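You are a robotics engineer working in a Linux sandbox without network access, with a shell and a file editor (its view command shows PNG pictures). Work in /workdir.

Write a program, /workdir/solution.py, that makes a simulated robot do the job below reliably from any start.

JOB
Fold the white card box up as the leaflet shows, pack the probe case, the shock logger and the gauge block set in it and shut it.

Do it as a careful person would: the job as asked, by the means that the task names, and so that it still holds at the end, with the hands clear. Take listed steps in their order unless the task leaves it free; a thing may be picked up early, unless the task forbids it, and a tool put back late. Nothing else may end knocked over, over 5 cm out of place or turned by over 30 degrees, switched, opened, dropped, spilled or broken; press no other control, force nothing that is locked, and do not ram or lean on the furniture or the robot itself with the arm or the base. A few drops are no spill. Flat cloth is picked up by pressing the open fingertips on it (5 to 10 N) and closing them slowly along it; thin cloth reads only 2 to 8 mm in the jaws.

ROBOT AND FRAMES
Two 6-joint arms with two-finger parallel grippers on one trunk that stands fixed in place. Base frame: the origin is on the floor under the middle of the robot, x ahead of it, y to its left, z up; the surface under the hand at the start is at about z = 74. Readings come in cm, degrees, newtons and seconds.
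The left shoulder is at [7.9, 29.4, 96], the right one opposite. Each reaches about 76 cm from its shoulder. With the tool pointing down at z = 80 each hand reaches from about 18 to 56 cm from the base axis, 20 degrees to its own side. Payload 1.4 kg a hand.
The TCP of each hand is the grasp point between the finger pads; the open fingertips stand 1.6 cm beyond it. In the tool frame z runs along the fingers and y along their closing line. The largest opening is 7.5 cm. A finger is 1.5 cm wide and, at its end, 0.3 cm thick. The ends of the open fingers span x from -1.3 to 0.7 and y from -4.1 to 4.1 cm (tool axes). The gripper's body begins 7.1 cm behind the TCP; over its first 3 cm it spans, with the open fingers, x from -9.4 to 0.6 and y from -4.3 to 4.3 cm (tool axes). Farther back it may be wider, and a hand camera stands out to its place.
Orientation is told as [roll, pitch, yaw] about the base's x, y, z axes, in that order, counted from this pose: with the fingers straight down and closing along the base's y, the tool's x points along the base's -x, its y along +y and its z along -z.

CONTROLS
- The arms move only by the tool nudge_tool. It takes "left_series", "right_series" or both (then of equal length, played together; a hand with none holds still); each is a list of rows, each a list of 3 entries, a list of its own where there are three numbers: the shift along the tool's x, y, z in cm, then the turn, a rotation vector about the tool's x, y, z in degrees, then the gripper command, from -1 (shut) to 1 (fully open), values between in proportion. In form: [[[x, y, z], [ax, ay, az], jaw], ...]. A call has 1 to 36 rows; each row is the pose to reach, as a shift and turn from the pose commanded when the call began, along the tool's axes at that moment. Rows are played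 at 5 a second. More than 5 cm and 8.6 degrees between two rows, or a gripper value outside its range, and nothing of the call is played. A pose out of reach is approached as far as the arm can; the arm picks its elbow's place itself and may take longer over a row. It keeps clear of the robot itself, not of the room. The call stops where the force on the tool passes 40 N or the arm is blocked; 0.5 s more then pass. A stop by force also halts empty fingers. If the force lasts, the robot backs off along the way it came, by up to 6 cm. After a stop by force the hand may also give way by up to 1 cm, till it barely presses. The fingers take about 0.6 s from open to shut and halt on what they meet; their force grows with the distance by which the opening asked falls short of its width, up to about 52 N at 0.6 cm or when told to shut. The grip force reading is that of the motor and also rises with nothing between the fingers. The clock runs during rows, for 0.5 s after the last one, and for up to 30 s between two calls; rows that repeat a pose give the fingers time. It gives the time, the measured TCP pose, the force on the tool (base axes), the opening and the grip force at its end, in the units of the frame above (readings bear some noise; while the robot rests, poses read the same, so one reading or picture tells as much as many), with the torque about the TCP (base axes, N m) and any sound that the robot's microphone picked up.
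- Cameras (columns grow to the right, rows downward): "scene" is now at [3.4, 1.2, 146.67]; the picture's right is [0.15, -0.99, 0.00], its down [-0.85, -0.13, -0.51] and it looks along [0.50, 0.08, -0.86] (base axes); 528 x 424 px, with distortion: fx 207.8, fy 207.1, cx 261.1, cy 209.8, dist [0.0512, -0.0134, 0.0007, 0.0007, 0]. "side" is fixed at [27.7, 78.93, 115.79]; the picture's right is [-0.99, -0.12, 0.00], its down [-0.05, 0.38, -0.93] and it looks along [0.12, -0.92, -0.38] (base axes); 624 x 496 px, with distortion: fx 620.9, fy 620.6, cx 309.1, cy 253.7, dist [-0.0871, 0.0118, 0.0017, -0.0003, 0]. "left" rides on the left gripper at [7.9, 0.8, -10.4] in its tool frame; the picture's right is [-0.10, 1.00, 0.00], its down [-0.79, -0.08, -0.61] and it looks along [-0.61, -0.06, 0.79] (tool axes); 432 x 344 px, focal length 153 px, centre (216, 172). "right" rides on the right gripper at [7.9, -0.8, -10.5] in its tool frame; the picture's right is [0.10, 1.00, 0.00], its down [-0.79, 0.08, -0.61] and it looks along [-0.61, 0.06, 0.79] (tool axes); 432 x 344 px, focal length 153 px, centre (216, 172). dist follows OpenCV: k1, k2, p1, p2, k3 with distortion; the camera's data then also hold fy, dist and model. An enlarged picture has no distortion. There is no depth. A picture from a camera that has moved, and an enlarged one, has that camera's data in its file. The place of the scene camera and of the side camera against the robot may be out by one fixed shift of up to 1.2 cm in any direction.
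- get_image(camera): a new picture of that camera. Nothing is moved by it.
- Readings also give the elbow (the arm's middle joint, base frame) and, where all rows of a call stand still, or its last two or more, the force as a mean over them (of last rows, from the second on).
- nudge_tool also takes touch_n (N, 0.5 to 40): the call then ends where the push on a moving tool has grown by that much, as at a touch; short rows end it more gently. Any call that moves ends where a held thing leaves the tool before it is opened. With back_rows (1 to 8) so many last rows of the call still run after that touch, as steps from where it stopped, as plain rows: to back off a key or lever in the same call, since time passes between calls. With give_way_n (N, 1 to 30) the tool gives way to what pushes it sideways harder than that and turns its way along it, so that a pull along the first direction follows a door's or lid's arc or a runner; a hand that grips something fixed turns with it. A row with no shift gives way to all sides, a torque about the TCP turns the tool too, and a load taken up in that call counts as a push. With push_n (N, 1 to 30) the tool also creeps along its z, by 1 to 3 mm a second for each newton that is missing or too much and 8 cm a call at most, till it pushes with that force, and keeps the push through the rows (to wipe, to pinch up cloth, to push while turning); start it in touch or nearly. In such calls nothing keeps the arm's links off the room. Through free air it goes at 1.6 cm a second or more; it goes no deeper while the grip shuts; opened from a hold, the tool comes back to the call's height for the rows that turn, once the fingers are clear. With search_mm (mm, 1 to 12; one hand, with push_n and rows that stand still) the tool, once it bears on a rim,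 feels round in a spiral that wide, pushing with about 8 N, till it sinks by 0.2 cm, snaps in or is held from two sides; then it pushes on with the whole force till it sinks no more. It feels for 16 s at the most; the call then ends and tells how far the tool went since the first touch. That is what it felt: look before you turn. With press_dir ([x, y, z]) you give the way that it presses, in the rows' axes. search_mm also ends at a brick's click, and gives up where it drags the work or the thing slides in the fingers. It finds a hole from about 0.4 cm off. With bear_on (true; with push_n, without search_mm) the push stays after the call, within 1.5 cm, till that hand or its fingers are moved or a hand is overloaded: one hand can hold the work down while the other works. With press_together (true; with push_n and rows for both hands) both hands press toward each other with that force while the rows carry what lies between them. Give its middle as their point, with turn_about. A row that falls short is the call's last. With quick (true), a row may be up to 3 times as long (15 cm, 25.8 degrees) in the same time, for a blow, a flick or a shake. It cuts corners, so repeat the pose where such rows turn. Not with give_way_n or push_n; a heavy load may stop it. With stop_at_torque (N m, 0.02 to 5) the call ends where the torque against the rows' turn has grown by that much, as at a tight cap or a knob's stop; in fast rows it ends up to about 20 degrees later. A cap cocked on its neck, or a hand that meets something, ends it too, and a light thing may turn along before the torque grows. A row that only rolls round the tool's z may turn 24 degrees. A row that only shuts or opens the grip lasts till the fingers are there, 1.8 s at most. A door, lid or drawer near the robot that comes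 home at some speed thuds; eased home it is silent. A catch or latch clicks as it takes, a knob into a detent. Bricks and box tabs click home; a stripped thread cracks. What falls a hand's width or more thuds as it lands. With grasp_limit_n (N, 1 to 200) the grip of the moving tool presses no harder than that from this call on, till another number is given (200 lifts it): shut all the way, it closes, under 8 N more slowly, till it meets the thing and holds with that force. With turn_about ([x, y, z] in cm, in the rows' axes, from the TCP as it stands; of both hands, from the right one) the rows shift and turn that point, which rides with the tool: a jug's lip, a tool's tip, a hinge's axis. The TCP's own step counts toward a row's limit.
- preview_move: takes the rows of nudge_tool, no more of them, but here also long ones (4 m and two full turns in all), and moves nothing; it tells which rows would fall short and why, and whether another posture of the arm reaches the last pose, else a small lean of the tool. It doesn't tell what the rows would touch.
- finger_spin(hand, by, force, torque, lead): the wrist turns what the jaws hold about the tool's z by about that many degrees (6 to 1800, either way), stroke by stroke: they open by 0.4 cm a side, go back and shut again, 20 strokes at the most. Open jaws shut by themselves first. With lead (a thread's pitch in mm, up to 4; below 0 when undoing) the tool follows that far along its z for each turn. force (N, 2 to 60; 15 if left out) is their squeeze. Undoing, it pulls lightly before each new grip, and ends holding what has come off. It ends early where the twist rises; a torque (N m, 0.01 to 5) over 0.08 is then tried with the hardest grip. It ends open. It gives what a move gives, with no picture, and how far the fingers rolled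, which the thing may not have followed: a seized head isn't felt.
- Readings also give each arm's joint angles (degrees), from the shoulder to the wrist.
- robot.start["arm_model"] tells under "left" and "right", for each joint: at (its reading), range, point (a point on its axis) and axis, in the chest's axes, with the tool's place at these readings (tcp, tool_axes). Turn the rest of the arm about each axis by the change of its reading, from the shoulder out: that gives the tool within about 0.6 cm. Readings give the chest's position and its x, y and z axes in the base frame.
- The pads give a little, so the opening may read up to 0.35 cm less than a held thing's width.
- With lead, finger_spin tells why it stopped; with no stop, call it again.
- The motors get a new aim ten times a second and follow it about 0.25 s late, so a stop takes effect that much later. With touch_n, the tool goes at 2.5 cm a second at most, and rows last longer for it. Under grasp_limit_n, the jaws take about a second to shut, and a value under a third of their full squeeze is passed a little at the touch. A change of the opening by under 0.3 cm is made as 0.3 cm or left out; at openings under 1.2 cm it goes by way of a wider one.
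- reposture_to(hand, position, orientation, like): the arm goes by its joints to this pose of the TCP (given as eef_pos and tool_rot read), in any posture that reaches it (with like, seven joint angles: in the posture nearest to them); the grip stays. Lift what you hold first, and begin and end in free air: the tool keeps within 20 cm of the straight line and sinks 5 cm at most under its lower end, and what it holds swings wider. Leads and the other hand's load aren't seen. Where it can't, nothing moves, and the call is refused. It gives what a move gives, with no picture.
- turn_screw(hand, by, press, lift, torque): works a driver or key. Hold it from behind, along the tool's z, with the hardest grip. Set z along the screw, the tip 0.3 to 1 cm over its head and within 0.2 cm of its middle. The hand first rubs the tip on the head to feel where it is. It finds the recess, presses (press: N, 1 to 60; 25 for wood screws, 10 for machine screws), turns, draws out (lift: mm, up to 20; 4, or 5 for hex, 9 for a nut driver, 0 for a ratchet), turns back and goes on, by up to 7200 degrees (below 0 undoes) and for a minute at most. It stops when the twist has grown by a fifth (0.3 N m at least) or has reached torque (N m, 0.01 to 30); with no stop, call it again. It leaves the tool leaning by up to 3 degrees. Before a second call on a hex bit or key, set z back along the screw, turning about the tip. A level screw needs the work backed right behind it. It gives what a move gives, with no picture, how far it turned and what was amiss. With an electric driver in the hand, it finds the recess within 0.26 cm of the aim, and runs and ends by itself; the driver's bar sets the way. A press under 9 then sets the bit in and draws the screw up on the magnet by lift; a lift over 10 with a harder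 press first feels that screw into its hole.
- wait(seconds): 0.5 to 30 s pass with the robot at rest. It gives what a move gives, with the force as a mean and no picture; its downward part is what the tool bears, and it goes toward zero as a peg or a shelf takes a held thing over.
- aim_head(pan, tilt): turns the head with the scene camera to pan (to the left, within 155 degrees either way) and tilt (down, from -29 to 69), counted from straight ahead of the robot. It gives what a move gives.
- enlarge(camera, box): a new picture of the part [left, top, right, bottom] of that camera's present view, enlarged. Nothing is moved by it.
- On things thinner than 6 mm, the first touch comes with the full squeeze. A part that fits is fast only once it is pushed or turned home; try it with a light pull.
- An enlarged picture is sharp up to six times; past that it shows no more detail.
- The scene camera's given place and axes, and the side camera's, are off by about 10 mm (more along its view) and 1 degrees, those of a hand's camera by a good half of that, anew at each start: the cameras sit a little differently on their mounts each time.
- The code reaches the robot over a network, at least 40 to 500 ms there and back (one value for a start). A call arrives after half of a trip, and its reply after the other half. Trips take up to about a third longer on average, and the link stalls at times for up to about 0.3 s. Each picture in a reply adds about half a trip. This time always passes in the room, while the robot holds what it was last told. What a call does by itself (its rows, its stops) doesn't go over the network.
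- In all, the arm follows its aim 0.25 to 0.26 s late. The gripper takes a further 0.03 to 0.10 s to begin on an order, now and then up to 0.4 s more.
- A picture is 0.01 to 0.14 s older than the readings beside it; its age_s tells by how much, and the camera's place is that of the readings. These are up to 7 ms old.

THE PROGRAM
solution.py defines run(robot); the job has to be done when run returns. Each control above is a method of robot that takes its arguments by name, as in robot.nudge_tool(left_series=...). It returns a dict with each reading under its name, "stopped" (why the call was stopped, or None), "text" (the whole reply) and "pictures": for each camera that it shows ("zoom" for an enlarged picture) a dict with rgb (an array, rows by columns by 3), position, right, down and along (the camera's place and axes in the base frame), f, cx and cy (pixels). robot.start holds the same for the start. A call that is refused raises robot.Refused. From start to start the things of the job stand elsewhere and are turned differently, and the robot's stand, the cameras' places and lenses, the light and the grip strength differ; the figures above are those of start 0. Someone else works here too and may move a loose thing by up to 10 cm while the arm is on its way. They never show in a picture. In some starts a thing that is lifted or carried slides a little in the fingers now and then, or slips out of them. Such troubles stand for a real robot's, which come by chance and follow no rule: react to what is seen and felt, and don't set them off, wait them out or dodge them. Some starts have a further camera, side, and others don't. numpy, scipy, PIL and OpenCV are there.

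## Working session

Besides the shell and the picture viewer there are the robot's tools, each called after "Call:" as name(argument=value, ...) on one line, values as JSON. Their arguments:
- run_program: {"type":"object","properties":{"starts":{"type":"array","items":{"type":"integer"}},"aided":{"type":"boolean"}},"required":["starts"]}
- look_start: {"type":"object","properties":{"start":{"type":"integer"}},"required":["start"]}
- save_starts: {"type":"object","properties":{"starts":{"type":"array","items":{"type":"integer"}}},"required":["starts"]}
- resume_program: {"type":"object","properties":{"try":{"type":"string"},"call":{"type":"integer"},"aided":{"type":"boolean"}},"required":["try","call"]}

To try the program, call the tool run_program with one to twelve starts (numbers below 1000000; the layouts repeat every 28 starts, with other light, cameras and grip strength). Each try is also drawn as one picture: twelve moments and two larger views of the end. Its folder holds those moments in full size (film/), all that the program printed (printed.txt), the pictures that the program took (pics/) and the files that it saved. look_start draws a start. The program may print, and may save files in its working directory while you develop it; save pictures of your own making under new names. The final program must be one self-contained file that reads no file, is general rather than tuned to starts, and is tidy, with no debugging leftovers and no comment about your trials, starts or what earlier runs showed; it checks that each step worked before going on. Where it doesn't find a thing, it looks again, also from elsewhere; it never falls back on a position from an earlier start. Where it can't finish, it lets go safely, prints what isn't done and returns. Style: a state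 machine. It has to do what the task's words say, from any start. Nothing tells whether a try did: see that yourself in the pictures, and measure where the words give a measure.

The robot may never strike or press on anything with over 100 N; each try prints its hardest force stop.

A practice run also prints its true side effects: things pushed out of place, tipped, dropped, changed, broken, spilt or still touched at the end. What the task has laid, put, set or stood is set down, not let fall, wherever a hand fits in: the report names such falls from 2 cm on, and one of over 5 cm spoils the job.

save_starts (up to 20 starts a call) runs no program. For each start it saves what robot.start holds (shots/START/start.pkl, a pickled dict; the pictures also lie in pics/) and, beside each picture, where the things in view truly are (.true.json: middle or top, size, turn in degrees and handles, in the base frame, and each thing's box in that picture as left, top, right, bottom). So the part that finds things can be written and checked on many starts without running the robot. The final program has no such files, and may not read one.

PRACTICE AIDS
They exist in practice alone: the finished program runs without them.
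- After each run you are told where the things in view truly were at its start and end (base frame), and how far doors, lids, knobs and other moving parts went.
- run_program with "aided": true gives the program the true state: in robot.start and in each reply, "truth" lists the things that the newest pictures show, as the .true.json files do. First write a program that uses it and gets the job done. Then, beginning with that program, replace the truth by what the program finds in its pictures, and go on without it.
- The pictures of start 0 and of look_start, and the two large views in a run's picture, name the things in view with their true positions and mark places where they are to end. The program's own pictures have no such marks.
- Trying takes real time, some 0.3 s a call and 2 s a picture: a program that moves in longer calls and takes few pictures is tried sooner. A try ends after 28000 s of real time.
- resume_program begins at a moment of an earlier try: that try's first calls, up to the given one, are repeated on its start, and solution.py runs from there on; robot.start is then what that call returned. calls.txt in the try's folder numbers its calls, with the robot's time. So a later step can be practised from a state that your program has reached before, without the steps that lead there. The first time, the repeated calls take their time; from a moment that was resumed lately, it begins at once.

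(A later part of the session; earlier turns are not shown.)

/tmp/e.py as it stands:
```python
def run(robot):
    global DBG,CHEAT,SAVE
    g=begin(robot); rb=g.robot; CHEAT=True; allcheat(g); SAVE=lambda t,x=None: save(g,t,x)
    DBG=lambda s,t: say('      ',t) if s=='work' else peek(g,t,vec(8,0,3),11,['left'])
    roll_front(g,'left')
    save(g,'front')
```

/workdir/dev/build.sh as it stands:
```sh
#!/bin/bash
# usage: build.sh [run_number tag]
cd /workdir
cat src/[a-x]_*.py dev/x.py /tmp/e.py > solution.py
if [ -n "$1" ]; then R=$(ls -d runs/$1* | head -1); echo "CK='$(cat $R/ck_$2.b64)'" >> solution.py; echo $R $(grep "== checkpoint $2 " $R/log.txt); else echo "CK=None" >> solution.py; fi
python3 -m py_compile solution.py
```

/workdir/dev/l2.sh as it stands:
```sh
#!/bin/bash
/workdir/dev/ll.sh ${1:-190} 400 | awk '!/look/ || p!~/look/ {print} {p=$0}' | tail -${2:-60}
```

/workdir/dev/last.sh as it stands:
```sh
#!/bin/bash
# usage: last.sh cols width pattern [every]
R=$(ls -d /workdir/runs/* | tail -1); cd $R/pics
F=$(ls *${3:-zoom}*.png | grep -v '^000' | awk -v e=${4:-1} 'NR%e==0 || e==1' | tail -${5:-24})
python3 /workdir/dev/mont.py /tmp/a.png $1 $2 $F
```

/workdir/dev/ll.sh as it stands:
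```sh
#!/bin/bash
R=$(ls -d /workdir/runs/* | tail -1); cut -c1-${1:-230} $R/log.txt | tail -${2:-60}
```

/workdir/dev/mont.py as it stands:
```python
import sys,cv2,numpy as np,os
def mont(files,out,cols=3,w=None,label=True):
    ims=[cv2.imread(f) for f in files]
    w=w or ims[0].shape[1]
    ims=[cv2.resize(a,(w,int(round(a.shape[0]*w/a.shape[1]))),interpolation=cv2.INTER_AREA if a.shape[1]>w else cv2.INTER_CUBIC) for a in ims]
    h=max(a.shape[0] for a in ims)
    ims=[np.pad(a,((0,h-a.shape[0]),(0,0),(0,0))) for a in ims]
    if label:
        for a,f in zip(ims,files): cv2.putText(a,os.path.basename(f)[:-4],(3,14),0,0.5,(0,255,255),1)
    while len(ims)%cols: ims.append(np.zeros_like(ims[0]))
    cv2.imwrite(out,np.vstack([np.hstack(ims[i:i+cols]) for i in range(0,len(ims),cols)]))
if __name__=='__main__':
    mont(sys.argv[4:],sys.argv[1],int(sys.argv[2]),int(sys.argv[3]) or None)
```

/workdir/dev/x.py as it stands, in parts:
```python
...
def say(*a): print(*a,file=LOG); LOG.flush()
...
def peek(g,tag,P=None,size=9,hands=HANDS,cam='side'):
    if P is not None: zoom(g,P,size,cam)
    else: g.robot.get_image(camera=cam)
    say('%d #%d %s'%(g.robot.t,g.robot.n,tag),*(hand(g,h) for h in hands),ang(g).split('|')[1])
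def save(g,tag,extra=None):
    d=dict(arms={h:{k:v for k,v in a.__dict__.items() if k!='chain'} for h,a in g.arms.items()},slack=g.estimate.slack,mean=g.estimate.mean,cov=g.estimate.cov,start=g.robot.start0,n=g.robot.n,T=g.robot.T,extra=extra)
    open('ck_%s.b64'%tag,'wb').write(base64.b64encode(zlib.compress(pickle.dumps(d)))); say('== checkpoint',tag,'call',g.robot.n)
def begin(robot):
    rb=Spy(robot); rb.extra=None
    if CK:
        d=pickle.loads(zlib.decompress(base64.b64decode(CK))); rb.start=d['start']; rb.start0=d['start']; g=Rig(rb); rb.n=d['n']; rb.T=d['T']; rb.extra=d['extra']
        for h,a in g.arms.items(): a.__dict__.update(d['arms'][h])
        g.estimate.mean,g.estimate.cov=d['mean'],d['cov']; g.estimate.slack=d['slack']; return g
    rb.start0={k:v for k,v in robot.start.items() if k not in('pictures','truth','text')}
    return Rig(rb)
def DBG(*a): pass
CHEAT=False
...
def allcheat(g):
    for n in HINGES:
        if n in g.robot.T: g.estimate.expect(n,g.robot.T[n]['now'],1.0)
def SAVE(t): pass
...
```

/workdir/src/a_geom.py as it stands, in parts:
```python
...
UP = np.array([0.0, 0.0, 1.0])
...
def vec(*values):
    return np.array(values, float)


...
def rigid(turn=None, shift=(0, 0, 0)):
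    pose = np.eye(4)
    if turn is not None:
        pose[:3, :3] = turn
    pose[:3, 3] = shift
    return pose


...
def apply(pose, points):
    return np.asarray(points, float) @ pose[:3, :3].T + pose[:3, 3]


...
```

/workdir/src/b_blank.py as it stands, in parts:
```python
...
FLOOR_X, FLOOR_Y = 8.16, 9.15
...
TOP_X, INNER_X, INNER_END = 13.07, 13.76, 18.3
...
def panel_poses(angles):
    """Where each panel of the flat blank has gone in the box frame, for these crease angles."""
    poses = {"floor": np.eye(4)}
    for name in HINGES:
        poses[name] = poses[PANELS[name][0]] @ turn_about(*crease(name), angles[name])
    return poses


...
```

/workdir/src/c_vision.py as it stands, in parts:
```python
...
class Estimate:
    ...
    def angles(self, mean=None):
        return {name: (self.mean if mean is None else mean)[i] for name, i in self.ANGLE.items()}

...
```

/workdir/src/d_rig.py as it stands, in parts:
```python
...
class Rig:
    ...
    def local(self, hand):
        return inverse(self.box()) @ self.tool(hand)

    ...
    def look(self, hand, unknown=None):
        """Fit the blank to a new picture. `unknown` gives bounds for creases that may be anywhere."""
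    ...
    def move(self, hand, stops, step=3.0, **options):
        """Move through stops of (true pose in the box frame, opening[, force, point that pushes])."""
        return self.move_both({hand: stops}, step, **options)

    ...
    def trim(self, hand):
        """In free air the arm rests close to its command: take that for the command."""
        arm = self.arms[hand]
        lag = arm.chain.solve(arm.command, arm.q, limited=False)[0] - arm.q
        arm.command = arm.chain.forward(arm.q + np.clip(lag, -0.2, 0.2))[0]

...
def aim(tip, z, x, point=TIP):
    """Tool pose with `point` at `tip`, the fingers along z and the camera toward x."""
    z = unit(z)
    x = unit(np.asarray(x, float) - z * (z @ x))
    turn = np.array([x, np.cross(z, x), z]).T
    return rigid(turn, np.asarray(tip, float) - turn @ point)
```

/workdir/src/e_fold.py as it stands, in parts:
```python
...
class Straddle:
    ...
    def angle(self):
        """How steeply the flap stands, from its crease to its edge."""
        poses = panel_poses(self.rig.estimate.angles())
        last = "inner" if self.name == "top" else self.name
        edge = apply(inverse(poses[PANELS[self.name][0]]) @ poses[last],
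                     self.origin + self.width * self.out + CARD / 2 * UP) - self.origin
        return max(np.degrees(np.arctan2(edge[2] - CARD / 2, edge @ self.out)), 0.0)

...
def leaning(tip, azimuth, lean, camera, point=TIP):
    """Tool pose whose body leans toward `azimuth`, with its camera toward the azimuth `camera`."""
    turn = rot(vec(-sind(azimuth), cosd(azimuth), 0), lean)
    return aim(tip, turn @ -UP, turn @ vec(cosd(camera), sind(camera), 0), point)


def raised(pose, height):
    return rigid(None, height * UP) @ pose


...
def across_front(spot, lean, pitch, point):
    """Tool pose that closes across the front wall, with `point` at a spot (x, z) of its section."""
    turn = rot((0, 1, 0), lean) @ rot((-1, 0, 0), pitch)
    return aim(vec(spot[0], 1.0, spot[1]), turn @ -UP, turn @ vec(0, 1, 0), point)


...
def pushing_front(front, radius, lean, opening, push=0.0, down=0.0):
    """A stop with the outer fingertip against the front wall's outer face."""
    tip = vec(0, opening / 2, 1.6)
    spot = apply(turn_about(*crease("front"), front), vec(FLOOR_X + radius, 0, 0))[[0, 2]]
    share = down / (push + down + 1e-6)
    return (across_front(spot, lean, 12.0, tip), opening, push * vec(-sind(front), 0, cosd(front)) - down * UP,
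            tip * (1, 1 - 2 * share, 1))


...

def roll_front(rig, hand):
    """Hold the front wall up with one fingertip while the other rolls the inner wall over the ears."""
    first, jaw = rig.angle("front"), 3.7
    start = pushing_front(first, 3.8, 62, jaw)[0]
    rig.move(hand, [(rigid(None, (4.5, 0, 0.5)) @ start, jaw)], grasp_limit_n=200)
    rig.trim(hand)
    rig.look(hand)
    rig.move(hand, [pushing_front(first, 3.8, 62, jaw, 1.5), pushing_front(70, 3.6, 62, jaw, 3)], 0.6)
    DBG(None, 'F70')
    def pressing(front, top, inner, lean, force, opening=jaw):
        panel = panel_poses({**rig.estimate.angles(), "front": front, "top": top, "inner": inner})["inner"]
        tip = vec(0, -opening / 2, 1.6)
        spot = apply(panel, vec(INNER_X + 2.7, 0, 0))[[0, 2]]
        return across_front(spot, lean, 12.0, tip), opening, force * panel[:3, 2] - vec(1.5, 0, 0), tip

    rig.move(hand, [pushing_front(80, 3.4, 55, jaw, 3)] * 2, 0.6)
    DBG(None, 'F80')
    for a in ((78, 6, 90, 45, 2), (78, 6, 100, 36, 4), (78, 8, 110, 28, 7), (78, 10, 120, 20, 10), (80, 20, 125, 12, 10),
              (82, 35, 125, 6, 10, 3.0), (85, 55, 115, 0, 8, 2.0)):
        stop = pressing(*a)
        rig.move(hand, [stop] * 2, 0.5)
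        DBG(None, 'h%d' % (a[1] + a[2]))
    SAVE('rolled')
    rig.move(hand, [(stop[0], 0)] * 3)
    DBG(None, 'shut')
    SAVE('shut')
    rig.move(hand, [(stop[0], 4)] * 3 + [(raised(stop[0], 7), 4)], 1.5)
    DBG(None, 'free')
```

Call:
resume_program(try="046_start0", call=239, aided=true)

```text
start 0: the program ran to its end; ended at 487 s after 25 calls; force stops 0; side effects: cal box is still touched; picture: runs/048_start0/film.png
truly, at the start (base frame, cm): white card box middle [39.1, -13.5, 74.1], turned 180.0 degrees; probe case middle [40.9, 23.1, 75.4], turned -91.0 degrees; white card box inside top [39.1, -13.7, 74.3], turned 180.0 degrees; shock logger middle [33.2, 22.9, 75.4], turned -84.0 degrees; gauge block set middle [48.6, 23.4, 75.3], turned -86.0 degrees; white card box right front ear middle [27.6, -2.6, 74.1], turned to -0.0 degrees (shut 90.0, open 0.0); white card box right side middle [27.5, -13.4, 74.1], turned to 0.0 degrees (shut 90.0, open 0.0); white card box front wall middle [39.2, -2.9, 74.1], turned to -0.0 degrees (shut 90.0, open 0.0); white card box wall top middle [39.2, -0.1, 74.1], turned to -0.0 degrees (shut 90.0, open 0.0); goods tray middle [40.9, 23.1, 74.5], turned -88.0 degrees; white card box inner wall middle [39.2, 2.7, 74.1], turned to 0.0 degrees (shut 90.0, open 0.0); white card box right back ear middle [27.4, -24.0, 74.1], turned to 0.0 degrees (shut 90.0, open 0.0); white card box back wall middle [39.0, -24.1, 74.1], turned to -0.0 degrees (shut 90.0, open 0.0); white card box left front ear middle [50.8, -2.8, 74.1], turned to -0.0 degrees (shut 90.0, open 0.0); white card box left side middle [50.7, -13.6, 74.1], turned to 0.0 degrees (shut 90.0, open 0.0); white card box right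 lid wing middle [28.3, -34.4, 74.1], turned to 0.0 degrees (shut 90.0, open 0.0)
truly, at the end (base frame, cm): white card box middle [41.2, -15.3, 74.1], turned 178.0 degrees; probe case middle [40.9, 23.1, 75.4], turned -91.0 degrees; white card box inside top [41.2, -15.5, 74.3], turned 178.0 degrees; shock logger middle [33.2, 22.9, 75.4], turned -84.0 degrees; gauge block set middle [48.6, 23.4, 75.3], turned -86.0 degrees; white card box back wall middle [40.8, -26.0, 74.1], turned to 0.2 degrees (shut 90.0, open 0.0); white card box inner wall middle [41.5, -5.9, 80.1], turned to 83.9 degrees (shut 90.0, open 0.0); white card box wall top middle [41.6, -4.1, 78.4], turned to 6.5 degrees (shut 90.0, open 0.0); white card box front wall middle [41.6, -5.7, 76.1], turned to 53.8 degrees (shut 90.0, open 0.0); white card box right front ear middle [34.7, -6.7, 77.1], turned to 79.6 degrees (shut 90.0, open 0.0); white card box left back ear middle [50.4, -26.3, 76.5], turned to -0.1 degrees (shut 90.0, open 0.0); white card box left side middle [50.8, -15.7, 76.6], turned to 78.9 degrees (shut 90.0, open 0.0); white card box right back ear middle [31.1, -25.5, 76.5], turned to -0.7 degrees (shut 90.0, open 0.0); white card box left front ear middle [48.3, -7.3, 77.1], turned to 79.6 degrees (shut 90.0, open 0.0); white card box right side middle [31.6, -15.0, 76.6], turned to 79.0 degrees (shut 90.0, open 0.0); white card box lid middle [40.4, -36.1, 74.2], turned to -0.2 degrees (shut 90.0, open 0.0)
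truly, parts that move: white card box right front ear turns from 90 (shut) to 0 (open) degrees: -0 at the start, -0 to 93.6 on the way, 79.6 at the end; white card box right side turns from 90 (shut) to 0 (open) degrees: 0 at the start, 0 to 88.9 on the way, 79 at the end; white card box front wall turns from 90 (shut) to 0 (open) degrees: -0 at the start, -0 to 90.5 on the way, 53.8 at the end; white card box wall top turns from 90 (shut) to 0 (open) degrees: -0 at the start, -0 to 7.4 on the way, 6.5 at the end; white card box inner wall turns from 90 (shut) to 0 (open) degrees: 0 at the start, 0 to 139.5 on the way, 83.9 at the end; white card box right back ear turns from 90 (shut) to 0 (open) degrees: 0 at the start, -0.7 to 0 on the way, -0.7 at the end; white card box back wall turns from 90 (shut) to 0 (open) degrees: -0 at the start, -0 to 0.2 on the way, 0.2 at the end; white card box left front ear turns from 90 (shut) to 0 (open) degrees: -0 at the start, -0 to 94.7 on the way, 79.6 at the end
```

```bash
cd /workdir && dev/l2.sh 200 60
```

```text
456 #241 look l m0.70/37 box 41.2 -15.4 y88 t0 (+0.7 +0.4 +1)| F=54 T=6 I=84 s+=79 fe+=80 s-=79 fe-=80
459 #244 F70 l tips [9.6 0.5 4.1] [7.9 0.5 7.4] w3.7 g0 F[1 0 0]  F=73(54) T=6 I=84 s+=77 fe+=85(80) s-=76 fe-=84(80)
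462 #246 F80 l tips [9.1 0.6 3.6] [7.  0.6 6.7] w3.7 g1 F[ 2  0 -2]  F=78(54) T=6 I=84 s+=76 fe+=86(80) s-=76 fe-=86(80)
465 #248 h96 l tips [9.2 0.7 3.6] [6.6 0.7 6.2] w3.7 g1 F[ 0 -1  2]  F=78(54) T=6 I=86 s+=76 fe+=87(80) s-=76 fe-=88(80)
468 #250 h106 l tips [9.3 0.7 3.8] [6.4 0.7 6.1] w3.7 g1 F[2 0 5]  F=80(54) T=6 I=86 s+=76 fe+=91(80) s-=76 fe-=92(80)
470 #252 h118 l tips [9.7 0.6 4. ] [6.5 0.6 5.9] w3.8 g2 F[1 2 7]  F=82(54) T=6 I=87(84) s+=77 fe+=92(80) s-=77 fe-=93(80)
473 #254 h130 l tips [10.   0.6  4.2] [6.5 0.6 5.7] w3.8 g3 F[ 0  1 10]  F=82(54) T=6 I=89(84) s+=78 fe+=94(80) s-=78 fe-=95(80)
476 #256 h145 l tips [10.4  0.7  4.6] [6.7 0.6 5.6] w3.8 g2 F[-1  2 11]  F=81(54) T=6 I=92(84) s+=79 fe+=92(80) s-=79 fe-=93(80)
478 #258 h160 l tips [10.1  0.6  4.9] [7.1 0.5 5.3] w3.0 g2 F[-3  1 10]  F=77(54) T=7 I=100(84) s+=82(79) fe+=87(80) s-=82(79) fe-=87(80)
480 #260 h170 l tips [9.6 0.5 5.1] [7.5 0.5 5.2] w2.1 g8 F[-1  2 10]  F=79(54) T=7 I=107(84) s+=85(79) fe+=88(80) s-=85(79) fe-=88(80)
== checkpoint rolled call 260
483 #262 shut l tips [8.2 0.6 5.4] [7.8 0.6 5.4] w0.4 g52 F[3 2 7]  F=90(54) T=7 I=140(84) s+=89(79) fe+=90(80) s-=89(79) fe-=90(80)
== checkpoint shut call 262
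486 #264 free l tips [10.8  0.6  9.3] [6.8 0.6 9.3] w4.0 g0 F[ 6  5 -2]  F=54 T=6 I=84 s+=79 fe+=80 s-=79 fe-=80
== checkpoint front call 264
```

```bash
cd /workdir
python3 - <<'E'
s=open('src/e_fold.py').read()
a=s.index("def roll_front")
s=s[:a]+'''def roll_front(rig, hand):
    """Hold the front wall up with one fingertip while the other rolls the inner wall over the ears."""
    def rolling(front, top, inner, low, force):
        poses = panel_poses({**rig.estimate.angles(), "front": front, "top": top, "inner": inner})
        spot = apply(poses["inner"], vec(INNER_X + 3.5, 0, 0))[[0, 2]]
        way = spot - apply(poses["front"], vec(FLOOR_X + low, 0, 0))[[0, 2]]
        opening = np.linalg.norm(way)
        tip = vec(0, -opening / 2, 1.6)
        return (across_front(spot, np.degrees(np.arctan2(way[1], -way[0])), 12.0, tip), opening,
                vec(-1.5, 0, -force), tip)

    first, jaw = rig.angle("front"), 4.7
    start = pushing_front(first, 3.6, 58, jaw)[0]
    rig.move(hand, [(rigid(None, (4.5, 0, 0.5)) @ start, jaw)], grasp_limit_n=200)
    rig.trim(hand)
    rig.look(hand)
    rig.move(hand, [pushing_front(first, 3.6, 58, jaw, 1.5), pushing_front(70, 3.2, 58, jaw, 3),
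                    pushing_front(83, 3.0, 52, jaw, 3.5)], 0.6)
    DBG(None, 'F83')
    for a in ((82, 6, 88, 2.9, 1), (82, 6, 92, 2.9, 6), (78, 6, 105, 2.9, 8), (76, 6, 118, 2.8, 8), (80, 8, 124, 2.6, 8),
              (84, 10, 128, 2.4, 7), (86, 22, 128, 2.2, 6), (88, 35, 125, 2.0, 5), (89, 60, 110, 1.8, 4), (90, 90, 90, 1.6, 3)):
        stop = rolling(*a)
        rig.move(hand, [stop] * 2, 0.5)
        DBG(None, 'h%d' % (a[1] + a[2]))
    SAVE('rolled')
    rig.move(hand, [(stop[0], 0)] * 3)
    DBG(None, 'shut')
    SAVE('shut')
    rig.move(hand, [(stop[0], 4)] * 3 + [(raised(stop[0], 7), 4)], 1.5)
    DBG(None, 'free')
'''
open('src/e_fold.py','w').write(s)
E
dev/build.sh 046 front
```

```text
runs/046_start0 == checkpoint front call 239
```

Call:
resume_program(try="046_start0", call=239, aided=true)

```text
start 0: the program crashed; ended at 483 s after 23 calls; force stops 0; side effects: cal box is still touched; cal box front is still touched; cal box inner is still touched; picture: runs/049_start0/film.png
truly, at the start (base frame, cm): white card box middle [39.1, -13.5, 74.1], turned 180.0 degrees; probe case middle [40.9, 23.1, 75.4], turned -91.0 degrees; white card box inside top [39.1, -13.7, 74.3], turned 180.0 degrees; shock logger middle [33.2, 22.9, 75.4], turned -84.0 degrees; gauge block set middle [48.6, 23.4, 75.3], turned -86.0 degrees; white card box right front ear middle [27.6, -2.6, 74.1], turned to -0.0 degrees (shut 90.0, open 0.0); white card box right side middle [27.5, -13.4, 74.1], turned to 0.0 degrees (shut 90.0, open 0.0); white card box front wall middle [39.2, -2.9, 74.1], turned to -0.0 degrees (shut 90.0, open 0.0); white card box wall top middle [39.2, -0.1, 74.1], turned to -0.0 degrees (shut 90.0, open 0.0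); goods tray middle [40.9, 23.1, 74.5], turned -88.0 degrees; white card box inner wall middle [39.2, 2.7, 74.1], turned to 0.0 degrees (shut 90.0, open 0.0); white card box right back ear middle [27.4, -24.0, 74.1], turned to 0.0 degrees (shut 90.0, open 0.0); white card box back wall middle [39.0, -24.1, 74.1], turned to -0.0 degrees (shut 90.0, open 0.0); white card box left front ear middle [50.8, -2.8, 74.1], turned to -0.0 degrees (shut 90.0, open 0.0); white card box left side middle [50.7, -13.6, 74.1], turned to 0.0 degrees (shut 90.0, open 0.0); white card box right lid wing middle [28.3, -34.4, 74.1], turned to 0.0 degrees (shut 90.0, open 0.0)
truly, at the end (base frame, cm): white card box middle [41.2, -15.4, 74.1], turned 178.0 degrees; probe case middle [40.9, 23.1, 75.4], turned -91.0 degrees; white card box inside top [41.2, -15.6, 74.3], turned 178.0 degrees; shock logger middle [33.2, 22.9, 75.4], turned -84.0 degrees; gauge block set middle [48.6, 23.4, 75.3], turned -86.0 degrees; white card box wall top middle [41.5, -7.3, 79.4], turned to 10.8 degrees (shut 90.0, open 0.0); white card box inner wall middle [41.4, -9.2, 78.1], turned to 122.0 degrees (shut 90.0, open 0.0); white card box front wall middle [41.5, -7.3, 76.6], turned to 90.5 degrees (shut 90.0, open 0.0); white card box back wall middle [40.8, -26.0, 74.1], turned to 0.2 degrees (shut 90.0, open 0.0); white card box right front ear middle [35.0, -7.3, 76.9], turned to 90.3 degrees (shut 90.0, open 0.0); white card box left front ear middle [47.9, -7.8, 76.9], turned to 90.3 degrees (shut 90.0, open 0.0); white card box left back ear middle [50.1, -26.3, 76.6], turned to -0.1 degrees (shut 90.0, open 0.0); white card box left side middle [50.5, -15.7, 76.6], turned to 84.6 degrees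 (shut 90.0, open 0.0); white card box right back ear middle [31.4, -25.6, 76.6], turned to -0.7 degrees (shut 90.0, open 0.0); white card box right side middle [31.8, -15.0, 76.6], turned to 84.5 degrees (shut 90.0, open 0.0); white card box lid middle [40.4, -36.1, 74.2], turned to -0.2 degrees (shut 90.0, open 0.0)
truly, parts that move: white card box right front ear turns from 90 (shut) to 0 (open) degrees: -0 at the start, -0 to 103.8 on the way, 90.3 at the end; white card box right side turns from 90 (shut) to 0 (open) degrees: 0 at the start, 0 to 84.5 on the way, 84.5 at the end; white card box front wall turns from 90 (shut) to 0 (open) degrees: -0 at the start, -0 to 92.2 on the way, 90.5 at the end; white card box wall top turns from 90 (shut) to 0 (open) degrees: -0 at the start, -0 to 10.8 on the way, 10.8 at the end; white card box inner wall turns from 90 (shut) to 0 (open) degrees: 0 at the start, 0 to 122 on the way, 122 at the end; white card box right back ear turns from 90 (shut) to 0 (open) degrees: 0 at the start, -0.7 to 0 on the way, -0.7 at the end; white card box back wall turns from 90 (shut) to 0 (open) degrees: -0 at the start, -0 to 0.2 on the way, 0.2 at the end; white card box left front ear turns from 90 (shut) to 0 (open) degrees: -0 at the start, -0 to 102.9 on the way, 90.3 at the end
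Traceback (most recent call last):
  File "solution.py", line 1184, in run
    roll_front(g,'left')
    ~~~~~~~~~~^^^^^^^^^^
  File "solution.py", line 1090, in roll_front
    rig.move(hand, [stop] * 2, 0.5)
    ~~~~~~~~^^^^^^^^^^^^^^^^^^^^^^^
  File "solution.py", line 745, in move
    return self.move_both({hand: stops}, step, **options)
           ~~~~~~~~~~~~~~^^^^^^^^^^^^^^^^^^^^^^^^^^^^^^^^
  File "solution.py", line 750, in move_both
    waypoints = [(self.order(hand, box @ pose, *([box[:3, :3] @ load[0], *load[1:]] if load else [])), opening)
                  ~~~~~~~~~~^^^^^^^^^^^^^^^^^^^^^^^^^^^^^^^^^^^^^^^^^^^^^^^^^^^^^^^^^^^^^^^^^^^^^^^^^
  File "solution.py", line 703, in order
    raise Trouble("the %s hand cannot reach %s" % (hand, pose[:3, 3].round()))
<run_path>.Trouble: the left hand cannot reach [41. -7. 77.]
```

```bash
cd /workdir && dev/l2.sh 200 60
```

```text
456 #241 look l m0.77/47 box 41.2 -15.4 y88 t0 (+0.7 +0.4 +1)| F=54 T=6 I=84 s+=79 fe+=80 s-=79 fe-=80
460 #244 F83 l tips [8.8 0.6 3.3] [6.  0.6 6.9] w4.6 g1 F[4 2 1]  F=80(54) T=6 I=82 s+=76 fe+=87(80) s-=76 fe-=87(80)
463 #246 h94 l tips [8.8 0.6 3.2] [5.5 0.6 6.4] w4.6 g1 F[ 1 -1  0]  F=82(54) T=6 I=83 s+=76 fe+=90(80) s-=76 fe-=90(80)
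466 #248 h98 l tips [8.8 0.6 3.2] [5.5 0.6 6.1] w4.4 g4 F[ 1 -1  7]  F=83(54) T=6 I=85 s+=77 fe+=90(80) s-=77 fe-=91(80)
469 #250 h111 l tips [8.7 0.7 3.3] [5.6 0.6 5.8] w4.0 g5 F[2 1 8]  F=85(54) T=4 I=89(84) s+=78 fe+=93(80) s-=78 fe-=94(80)
471 #252 h124 l tips [8.5 0.6 3.5] [5.7 0.6 5.4] w3.4 g8 F[1 1 9]  F=89(54) T=4 I=92(84) s+=80 fe+=99(80) s-=80 fe-=100(80)
473 #254 h132 l tips [8.5 0.6 3.9] [5.8 0.6 5.3] w3.1 g1 F[ 4  1 10]  F=92(54) T=8 I=90(84) s+=81 fe+=104(80) s-=81 fe-=103(80)
475 #256 h138 l tips [8.3 0.6 4.1] [5.7 0.5 5.2] w2.9 g4 F[ 4  2 12]  F=92(54) T=8 I=91(84) s+=82 fe+=103(80) s-=82 fe-=102(80)
477 #258 h150 l tips [8.2 0.6 4.4] [5.7 0.5 5.2] w2.6 g13 F[ 5  1 13]  F=92(54) T=4 I=97(84) s+=82(79) fe+=102(80) s-=82(79) fe-=101(80)
479 #260 h160 l tips [8.2 0.5 4.7] [6.  0.5 5.2] w2.2 g18 F[ 5  2 13]  F=91(54) T=1(6) I=104(84) s+=83(79) fe+=100(80) s-=83(79) fe-=99(80)
482 #262 h170 l tips [8.3 0.5 4.4] [6.7 0.5 4.5] w1.6 g14 F[ 4  2 12]  F=90(54) T=11(6) I=122(84) s+=84(79) fe+=90(80) s-=85(79) fe-=90(80)
```

```bash
cd /workdir && python3 - <<'E'
s=open('src/e_fold.py').read()
s=s.replace("def rolling(front, top, inner, low, force):","def rolling(front, top, inner, low, off, push, force):")
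s=s.replace('vec(FLOOR_X + low, 0, 0))[[0, 2]]\n        opening','vec(FLOOR_X + low, 0, -off))[[0, 2]]\n        opening')
s=s.replace("12.0, tip), opening,\n                vec(-1.5, 0, -force), tip)","18.0, tip), opening,\n                vec(-push, 0, -force), tip)")
s=s.replace("across_front(spot, lean, 12.0, tip)","across_front(spot, lean, 18.0, tip)")
a=s.index("    for a in ((82, 6, 88"); b=s.index("        stop = rolling(*a)")
s=s[:a]+'''    for a in ((83, 6, 88, 2.9, 0, 2, 1), (83, 6, 92, 2.9, 0.2, 1, 6), (76, 6, 103, 2.7, 0.6, 0, 9), (72, 6, 116, 2.4, 0.6, 0, 9),
              (78, 8, 122, 2.2, 0.3, 0, 9), (84, 10, 128, 2.0, 0, 0, 9), (86, 22, 128, 1.8, 0, 0, 8), (88, 35, 125, 1.7, 0, 0, 7),
              (89, 60, 110, 1.5, 0, 0, 5), (90, 90, 90, 1.3, 0, 0, 4)):
'''+s[b:]
open('src/e_fold.py','w').write(s)
E
dev/build.sh 046 front
```

```text
runs/046_start0 == checkpoint front call 239
```

Call:
resume_program(try="046_start0", call=239, aided=true)

```text
start 0: the program ran to its end; ended at 496 s after 29 calls; force stops 0; side effects: none; picture: runs/050_start0/film.png
truly, at the start (base frame, cm): white card box middle [39.1, -13.5, 74.1], turned 180.0 degrees; probe case middle [40.9, 23.1, 75.4], turned -91.0 degrees; white card box inside top [39.1, -13.7, 74.3], turned 180.0 degrees; shock logger middle [33.2, 22.9, 75.4], turned -84.0 degrees; gauge block set middle [48.6, 23.4, 75.3], turned -86.0 degrees; white card box right front ear middle [27.6, -2.6, 74.1], turned to -0.0 degrees (shut 90.0, open 0.0); white card box right side middle [27.5, -13.4, 74.1], turned to 0.0 degrees (shut 90.0, open 0.0); white card box front wall middle [39.2, -2.9, 74.1], turned to -0.0 degrees (shut 90.0, open 0.0); white card box wall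 top middle [39.2, -0.1, 74.1], turned to -0.0 degrees (shut 90.0, open 0.0); goods tray middle [40.9, 23.1, 74.5], turned -88.0 degrees; white card box inner wall middle [39.2, 2.7, 74.1], turned to 0.0 degrees (shut 90.0, open 0.0); white card box right back ear middle [27.4, -24.0, 74.1], turned to 0.0 degrees (shut 90.0, open 0.0); white card box back wall middle [39.0, -24.1, 74.1], turned to -0.0 degrees (shut 90.0, open 0.0); white card box left front ear middle [50.8, -2.8, 74.1], turned to -0.0 degrees (shut 90.0, open 0.0); white card box left side middle [50.7, -13.6, 74.1], turned to 0.0 degrees (shut 90.0, open 0.0); white card box right lid wing middle [28.3, -34.4, 74.1], turned to 0.0 degrees (shut 90.0, open 0.0)
truly, at the end (base frame, cm): white card box middle [40.8, -14.8, 74.1], turned 179.0 degrees; probe case middle [40.9, 23.1, 75.4], turned -91.0 degrees; white card box inside top [40.8, -15.0, 74.3], turned 179.0 degrees; shock logger middle [33.2, 22.9, 75.4], turned -84.0 degrees; gauge block set middle [48.6, 23.4, 75.3], turned -86.0 degrees; white card box inner wall middle [41.0, -6.0, 79.5], turned to 81.2 degrees (shut 90.0, open 0.0); white card box back wall middle [40.6, -25.5, 74.2], turned to 0.0 degrees (shut 90.0, open 0.0); white card box wall top middle [41.1, -3.8, 78.5], turned to 27.3 degrees (shut 90.0, open 0.0); white card box front wall middle [41.1, -5.2, 76.2], turned to 54.3 degrees (shut 90.0, open 0.0); white card box right front ear middle [34.3, -6.4, 77.0], turned to 80.9 degrees (shut 90.0, open 0.0); white card box left back ear middle [50.1, -25.6, 76.6], turned to -0.1 degrees (shut 90.0, open 0.0); white card box left front ear middle [47.7, -6.7, 77.0], turned to 80.9 degrees (shut 90.0, open 0.0); white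 card box left side middle [50.4, -15.1, 76.6], turned to 80.7 degrees (shut 90.0, open 0.0); white card box right back ear middle [31.0, -25.2, 76.6], turned to -0.7 degrees (shut 90.0, open 0.0); white card box right side middle [31.3, -14.6, 76.6], turned to 80.7 degrees (shut 90.0, open 0.0); white card box lid middle [40.3, -35.6, 74.2], turned to -0.0 degrees (shut 90.0, open 0.0)
truly, parts that move: white card box right front ear turns from 90 (shut) to 0 (open) degrees: -0 at the start, -0 to 93.2 on the way, 80.9 at the end; white card box right side turns from 90 (shut) to 0 (open) degrees: 0 at the start, 0 to 87.6 on the way, 80.7 at the end; white card box front wall turns from 90 (shut) to 0 (open) degrees: -0 at the start, -0 to 90.6 on the way, 54.3 at the end; white card box wall top turns from 90 (shut) to 0 (open) degrees: -0 at the start, -0 to 56.8 on the way, 27.3 at the end; white card box inner wall turns from 90 (shut) to 0 (open) degrees: 0 at the start, 0 to 126.7 on the way, 81.2 at the end; white card box right back ear turns from 90 (shut) to 0 (open) degrees: 0 at the start, -0.7 to 0 on the way, -0.7 at the end; white card box back wall turns from 90 (shut) to 0 (open) degrees: -0 at the start, -1.5 to 0.2 on the way, 0 at the end; white card box left front ear turns from 90 (shut) to 0 (open) degrees: -0 at the start, -0 to 94.1 on the way, 80.9 at the end
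```

```bash
cd /workdir && dev/l2.sh 200 60
```

```text
456 #241 look l m0.72/38 box 41.2 -15.4 y88 t0 (+0.6 +0.3 +1)| F=54 T=6 I=84 s+=79 fe+=80 s-=79 fe-=80
460 #244 F83 l tips [8.8 0.4 3.4] [6.  0.4 7. ] w4.6 g1 F[ 2  0 -2]  F=82(54) T=6 I=81 s+=76 fe+=87(80) s-=76 fe-=88(80)
463 #246 h94 l tips [8.7 0.5 3.2] [5.3 0.5 6.4] w4.6 g1 F[1 0 0]  F=85(54) T=6 I=82 s+=76 fe+=91(80) s-=76 fe-=92(80)
467 #248 h98 l tips [8.8 0.5 3.1] [5.3 0.5 6. ] w4.6 g1 F[0 0 5]  F=86(54) T=6 I=84 s+=77 fe+=93(80) s-=77 fe-=94(80)
470 #250 h109 l tips [9.3 0.3 2.7] [5.7 0.3 5.7] w4.7 g2 F[-1 -1  8]  F=84(54) T=6 I=89(84) s+=78 fe+=90(80) s-=78 fe-=91(80)
472 #252 h122 l tips [9.5 0.3 2.4] [6.3 0.3 5.2] w4.2 g2 F[-1 -1  8]  F=86(54) T=6 I=97(84) s+=81 fe+=92(80) s-=81 fe-=92(80)
474 #254 h130 l tips [9.3 0.6 1.6] [6.3 0.5 3.6] w3.6 g2 F[-1  0  6]  F=90(54) T=12(6) I=123(84) s+=85(79) fe+=90(80) s-=85(79) fe-=90(80)
   >> stopped in row 4 (left hand): the held thing left the tool; the commanded pose is now the measured one
477 #256 h138 l tips [8.2 0.5 2.1] [5.8 0.5 3.5] w2.8 g4 F[ 0 -1 -2]  F=90(54) T=15(6) I=126(84) s+=86(79) fe+=90(80) s-=86(79) fe-=90(80)
   >> stopped in row 13 (left hand): the held thing left the tool; the commanded pose is now the measured one
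481 #258 h150 l tips [8.3 0.6 2.3] [6.1 0.6 3.3] w2.4 g6 F[ 0 -1  0]  F=90(54) T=20(6) I=127(84) s+=86(79) fe+=90(80) s-=86(79) fe-=90(80)
484 #260 h160 l tips [8.5 0.6 2.1] [6.5 0.6 2.7] w2.0 g7 F[0 1 8]  F=90(54) T=27(6) I=126(84) s+=87(79) fe+=90(80) s-=87(79) fe-=90(80)
487 #262 h170 l tips [8.4 0.6 2.1] [6.9 0.6 2.5] w1.6 g9 F[1 1 6]  F=90(54) T=39(6) I=124(84) s+=87(79) fe+=90(80) s-=87(79) fe-=90(80)
490 #264 h180 l tips [8.5 0.5 2.1] [7.4 0.5 2.3] w1.1 g16 F[1 2 6]  F=90(54) T=50(6) I=123(84) s+=87(79) fe+=90(80) s-=87(79) fe-=90(80)
== checkpoint rolled call 264
491 #266 shut l tips [8.6 0.5 2.2] [7.7 0.5 2.3] w0.8 g52 F[-2 -1  4]  F=91(54) T=57(6) I=122(84) s+=88(79) fe+=90(80) s-=88(79) fe-=90(80)
== checkpoint shut call 266
495 #268 free l tips [9.9 0.3 7.5] [5.9 0.3 7.8] w4.0 g0 F[2 2 0]  F=54 T=27(6) I=81 s+=81 fe+=81 s-=81 fe-=81
== checkpoint front call 268
```

```bash
cd /workdir
python3 - <<'E'
s=open('src/e_fold.py').read()
s=s.replace("return aim(vec(spot[0], 1.0, spot[1])","return aim(vec(spot[0], 2.5, spot[1])")
s=s.replace("18.0, tip)","35.0, tip)")
a=s.index("    SAVE('rolled')")
s=s[:a]+'''    SAVE('rolled', stop)


def seat_front(rig, hand, stop):
    rig.move("left", [(stop[0], 1.3)] * 2)
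    here = rig.local(hand)
    press = leaning(vec(9.0, -5.0, 5.6), 185, 35, 40)
    rig.move(hand, [(raised(here, 1), 0), (raised(here, 7), 0), (rigid(None, (-6, 0, 4)) @ press, 0),
                    (raised(press, 2), 0)], 2.0)
    rig.trim(hand)
    DBG(None, 'over')
    for force in (0, 6, 12, 18, 22):
        rig.move(hand, [(raised(press, -0.5), 0, -force * UP, vec(-1.5, 0, 0.6))] * 2, 0.5)
        DBG(None, 'press%d' % force)
    SAVE('pressed', stop)
    rig.move("left", [(stop[0], 0)] * 3)
    DBG(None, 'shut')
    rig.move(hand, [(raised(press, 1), 0), (rigid(None, (-6, 0, 4)) @ press, 0)], 1.5)
    rig.move("left", [(stop[0], 3)] * 3 + [(raised(stop[0], 7), 3)], 1.5)
    DBG(None, 'free')
'''
s=s.replace("    SAVE('rolled', stop)\n","    SAVE('rolled', stop)\n    return stop\n")
open('src/e_fold.py','w').write(s)
E
cat > /tmp/e.py <<'E'
def run(robot):
    global DBG,CHEAT,SAVE
    g=begin(robot); rb=g.robot; CHEAT=True; allcheat(g); SAVE=lambda t,x=None: save(g,t,x)
    DBG=lambda s,t: say('      ',t) if s=='work' else peek(g,t,vec(8,0,5),13,['left'])
    stop=roll_front(g,'left')
    DBG=lambda s,t: say('      ',t) if s=='work' else peek(g,t,vec(8,0,5),13)
    seat_front(g,'right',stop)
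    save(g,'front')
E
dev/build.sh 046 front
```

```text
runs/046_start0 == checkpoint front call 239
```

Call:
resume_program(try="046_start0", call=239, aided=true)

```text
start 0: the program ran to its end; ended at 525 s after 43 calls; force stops 0; side effects: cal box front is still touched; cal box inner is still touched; picture: runs/051_start0/film.png
truly, at the start (base frame, cm): white card box middle [39.1, -13.5, 74.1], turned 180.0 degrees; probe case middle [40.9, 23.1, 75.4], turned -91.0 degrees; white card box inside top [39.1, -13.7, 74.3], turned 180.0 degrees; shock logger middle [33.2, 22.9, 75.4], turned -84.0 degrees; gauge block set middle [48.6, 23.4, 75.3], turned -86.0 degrees; white card box right front ear middle [27.6, -2.6, 74.1], turned to -0.0 degrees (shut 90.0, open 0.0); white card box right side middle [27.5, -13.4, 74.1], turned to 0.0 degrees (shut 90.0, open 0.0); white card box front wall middle [39.2, -2.9, 74.1], turned to -0.0 degrees (shut 90.0, open 0.0); white card box wall top middle [39.2, -0.1, 74.1], turned to -0.0 degrees (shut 90.0, open 0.0); goods tray middle [40.9, 23.1, 74.5], turned -88.0 degrees; white card box inner wall middle [39.2, 2.7, 74.1], turned to 0.0 degrees (shut 90.0, open 0.0); white card box right back ear middle [27.4, -24.0, 74.1], turned to 0.0 degrees (shut 90.0, open 0.0); white card box back wall middle [39.0, -24.1, 74.1], turned to -0.0 degrees (shut 90.0, open 0.0); white card box left front ear middle [50.8, -2.8, 74.1], turned to -0.0 degrees (shut 90.0, open 0.0); white card box left side middle [50.7, -13.6, 74.1], turned to 0.0 degrees (shut 90.0, open 0.0); white card box right lid wing middle [28.3, -34.4, 74.1], turned to 0.0 degrees (shut 90.0, open 0.0)
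truly, at the end (base frame, cm): white card box middle [41.0, -13.9, 79.1], turned 177.0 degrees; probe case middle [40.9, 23.1, 75.4], turned -91.0 degrees; white card box inside top [41.0, -14.1, 79.2], turned 177.0 degrees; shock logger middle [33.2, 22.9, 75.4], turned -84.0 degrees; gauge block set middle [48.6, 23.4, 75.3], turned -86.0 degrees; white card box right front ear middle [35.0, -6.4, 83.0], turned to 89.5 degrees (shut 90.0, open 0.0); white card box front wall middle [41.3, -6.3, 82.9], turned to 88.7 degrees (shut 90.0, open 0.0); white card box inner wall middle [41.3, -8.0, 83.5], turned to 111.1 degrees (shut 90.0, open 0.0); white card box wall top middle [41.3, -6.9, 85.6], turned to 40.4 degrees (shut 90.0, open 0.0); white card box left side middle [50.2, -14.8, 81.5], turned to 87.2 degrees (shut 90.0, open 0.0); white card box left front ear middle [47.7, -6.9, 83.0], turned to 89.5 degrees (shut 90.0, open 0.0); white card box right side middle [31.7, -13.9, 81.5], turned to 87.2 degrees (shut 90.0, open 0.0); white card box left back ear middle [49.7, -25.2, 79.6], turned to -0.1 degrees (shut 90.0, open 0.0); white card box back wall middle [40.5, -24.4, 77.3], turned to 0.8 degrees (shut 90.0, open 0.0); white card box right back ear middle [31.2, -24.3, 79.6], turned to -0.6 degrees (shut 90.0, open 0.0); leaflet middle [70.9, -15.2, 87.3], turned -106.0 degrees
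truly, parts that move: white card box right front ear turns from 90 (shut) to 0 (open) degrees: -0 at the start, -0 to 95.2 on the way, 89.5 at the end; white card box right side turns from 90 (shut) to 0 (open) degrees: 0 at the start, 0 to 88.3 on the way, 87.2 at the end; white card box front wall turns from 90 (shut) to 0 (open) degrees: -0 at the start, -0 to 90.6 on the way, 88.7 at the end; white card box wall top turns from 90 (shut) to 0 (open) degrees: -0 at the start, -0 to 60.7 on the way, 40.4 at the end; white card box inner wall turns from 90 (shut) to 0 (open) degrees: 0 at the start, 0 to 130.4 on the way, 111.1 at the end; white card box right back ear turns from 90 (shut) to 0 (open) degrees: 0 at the start, -0.7 to 0 on the way, -0.6 at the end; white card box back wall turns from 90 (shut) to 0 (open) degrees: -0 at the start, -2.6 to 0.8 on the way, 0.8 at the end; white card box left front ear turns from 90 (shut) to 0 (open) degrees: -0 at the start, -0 to 95.9 on the way, 89.5 at the end
```

```bash
cd /workdir && dev/l2.sh 240 60;  dev/last.sh 4 400 zoom 1 8
```

```text
456 #241 look l m0.80/43 box 41.2 -15.4 y88 t0 (+0.7 +0.3 +1)| F=54 T=6 I=84 s+=79 fe+=80 s-=79 fe-=80
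460 #244 F83 l tips [8.9 1.8 3.4] [6.1 1.7 7. ] w4.6 g1 F[3 0 0]  F=83(54) T=6 I=80(84) s+=76 fe+=88(80) s-=76 fe-=88(80)
463 #246 h94 l tips [8.7 1.8 3.4] [5.4 1.8 6.5] w4.6 g1 F[ 2 -1  0]  F=86(54) T=6 I=80(84) s+=76 fe+=92(80) s-=76 fe-=93(80)
467 #248 h98 l tips [8.8 1.8 3.1] [5.2 1.8 6.1] w4.6 g1 F[ 0 -1  5]  F=88(54) T=6 I=83 s+=77 fe+=95(80) s-=77 fe-=96(80)
470 #250 h109 l tips [9.5 1.7 2.7] [6.  1.7 5.7] w4.7 g2 F[ 0 -1  7]  F=83(54) T=6 I=92(84) s+=79 fe+=88(80) s-=79 fe-=89(80)
472 #252 h122 l tips [9.2 1.7 2.7] [6.1 1.7 5.5] w4.2 g5 F[-2 -1  8]  F=83(54) T=6 I=95(84) s+=80 fe+=88(80) s-=80 fe-=89(80)
   >> stopped in row 4 (left hand): the held thing left the tool; the commanded pose is now the measured one
475 #254 h130 l tips [9.1 1.6 2.8] [6.1 1.6 5. ] w3.7 g0 F[-1  0 -1]  F=84(54) T=8 I=109(84) s+=84(79) fe+=89(80) s-=84(79) fe-=89(80)
   >> stopped in row 18 (left hand): the held thing left the tool; the commanded pose is now the measured one
480 #256 h138 l tips [8.4 2.1 1.3] [5.9 2.1 2.6] w2.8 g4 F[-1  0 -1]  F=90(54) T=20(6) I=130(84) s+=87(79) fe+=90(80) s-=87(79) fe-=90(80)
   >> stopped in row 6 (left hand): the held thing left the tool; the commanded pose is now the measured one
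483 #258 h150 l tips [8.4 2.1 1.3] [5.9 2.  2.4] w2.8 g3 F[1 0 0]  F=90(54) T=23(6) I=130(84) s+=88(79) fe+=90(80) s-=88(79) fe-=90(80)
486 #260 h160 l tips [8.4 2.4 1.1] [6.4 2.4 1.7] w2.0 g6 F[3 3 8]  F=90(54) T=34(6) I=127(84) s+=88(79) fe+=90(80) s-=88(79) fe-=90(80)
488 #262 h170 l tips [8.4 2.3 1.2] [6.9 2.3 1.5] w1.6 g8 F[3 1 6]  F=90(54) T=43(6) I=125(84) s+=88(79) fe+=90(80) s-=88(79) fe-=90(80)
   >> stopped in row 4 (left hand): the held thing left the tool; the commanded pose is now the measured one
491 #264 h180 l tips [8.3 2.3 0.9] [7.3 2.3 0.9] w1.0 g11 F[-1  0 -1]  F=90(54) T=55(6) I=120(84) s+=88(79) fe+=90(80) s-=88(79) fe-=90(80)
== checkpoint rolled call 264
498 #267 over l tips [8.5 2.2 1.2] [7.1 2.1 1.3] w1.4 g4 F[1 1 0] r tips [ 8.2 -8.6 16.9] [ 8.2 -8.6 16.9] w0.0 g36 F[-1  1  0]  F=90(54) T=52(6) I=121(84) s+=88(79) fe+=90(80) s-=88(79) fe-=90(80)
505 #269 press0 l tips [8.5 2.2 1.2] [7.1 2.1 1.3] w1.4 g2 F[1 1 0] r tips [ 8.6 -6.1  5.7] [ 8.6 -6.1  5.7] w0.0 g36 F[-1  0  2]  F=90(54) T=52(6) I=121(84) s+=88(79) fe+=90(80) s-=88(79) fe-=90(80)
508 #271 press6 l tips [8.4 2.2 1.2] [7.  2.2 1.3] w1.4 g3 F[1 0 0] r tips [ 8.5 -6.1  5.6] [ 8.5 -6.1  5.6] w0.0 g36 F[0 1 6]  F=90(54) T=52(6) I=121(84) s+=88(79) fe+=90(80) s-=88(79) fe-=90(80)
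510 #273 press12 l tips [8.4 2.2 1.1] [7.1 2.2 1.3] w1.3 g2 F[1 2 0] r tips [ 8.4 -5.9  5.2] [ 8.4 -5.9  5.2] w0.0 g36 F[-1  1 11]  F=90(54) T=53(6) I=121(84) s+=88(79) fe+=90(80) s-=88(79) fe-=90(80)
513 #275 press18 l tips [8.4 2.2 1.1] [7.1 2.2 1.3] w1.3 g2 F[2 2 0] r tips [ 8.3 -5.8  5.2] [ 8.3 -5.8  5.2] w0.0 g36 F[-2  0 16]  F=90(54) T=54(6) I=120(84) s+=88(79) fe+=90(80) s-=88(79) fe-=90(80)
516 #277 press22 l tips [8.5 2.1 1.1] [7.2 2.1 1.3] w1.3 g1 F[2 1 0] r tips [ 8.2 -5.9  5. ] [ 8.2 -5.9  5. ] w0.0 g36 F[-2 -1 20]  F=90(54) T=57(6) I=117(84) s+=88(79) fe+=90(80) s-=88(79) fe-=90(80)
== checkpoint pressed call 277
518 #279 shut l tips [8.3 2.2 1.1] [7.5 2.2 1.2] w0.9 g53 F[-2 -1  0] r tips [ 8.2 -5.8  5. ] [ 8.2 -5.8  5. ] w0.0 g36 F[-1 -1 20]  F=90(54) T=59(6) I=120(84) s+=88(79) fe+=90(80) s-=88(79) fe-=90(80)
524 #282 free l tips [8.2 2.3 7.6] [5.2 2.2 7.9] w3.0 g1 F[ 1  0 -1] r tips [ 1.8 -5.8  9.1] [ 1.8 -5.8  9.1] w0.0 g36 F[ 1  0 -1]  F=89(54) T=40(6) I=111(84) s+=87(79) fe+=90(80) s-=87(79) fe-=90(80)
== checkpoint front call 282
```

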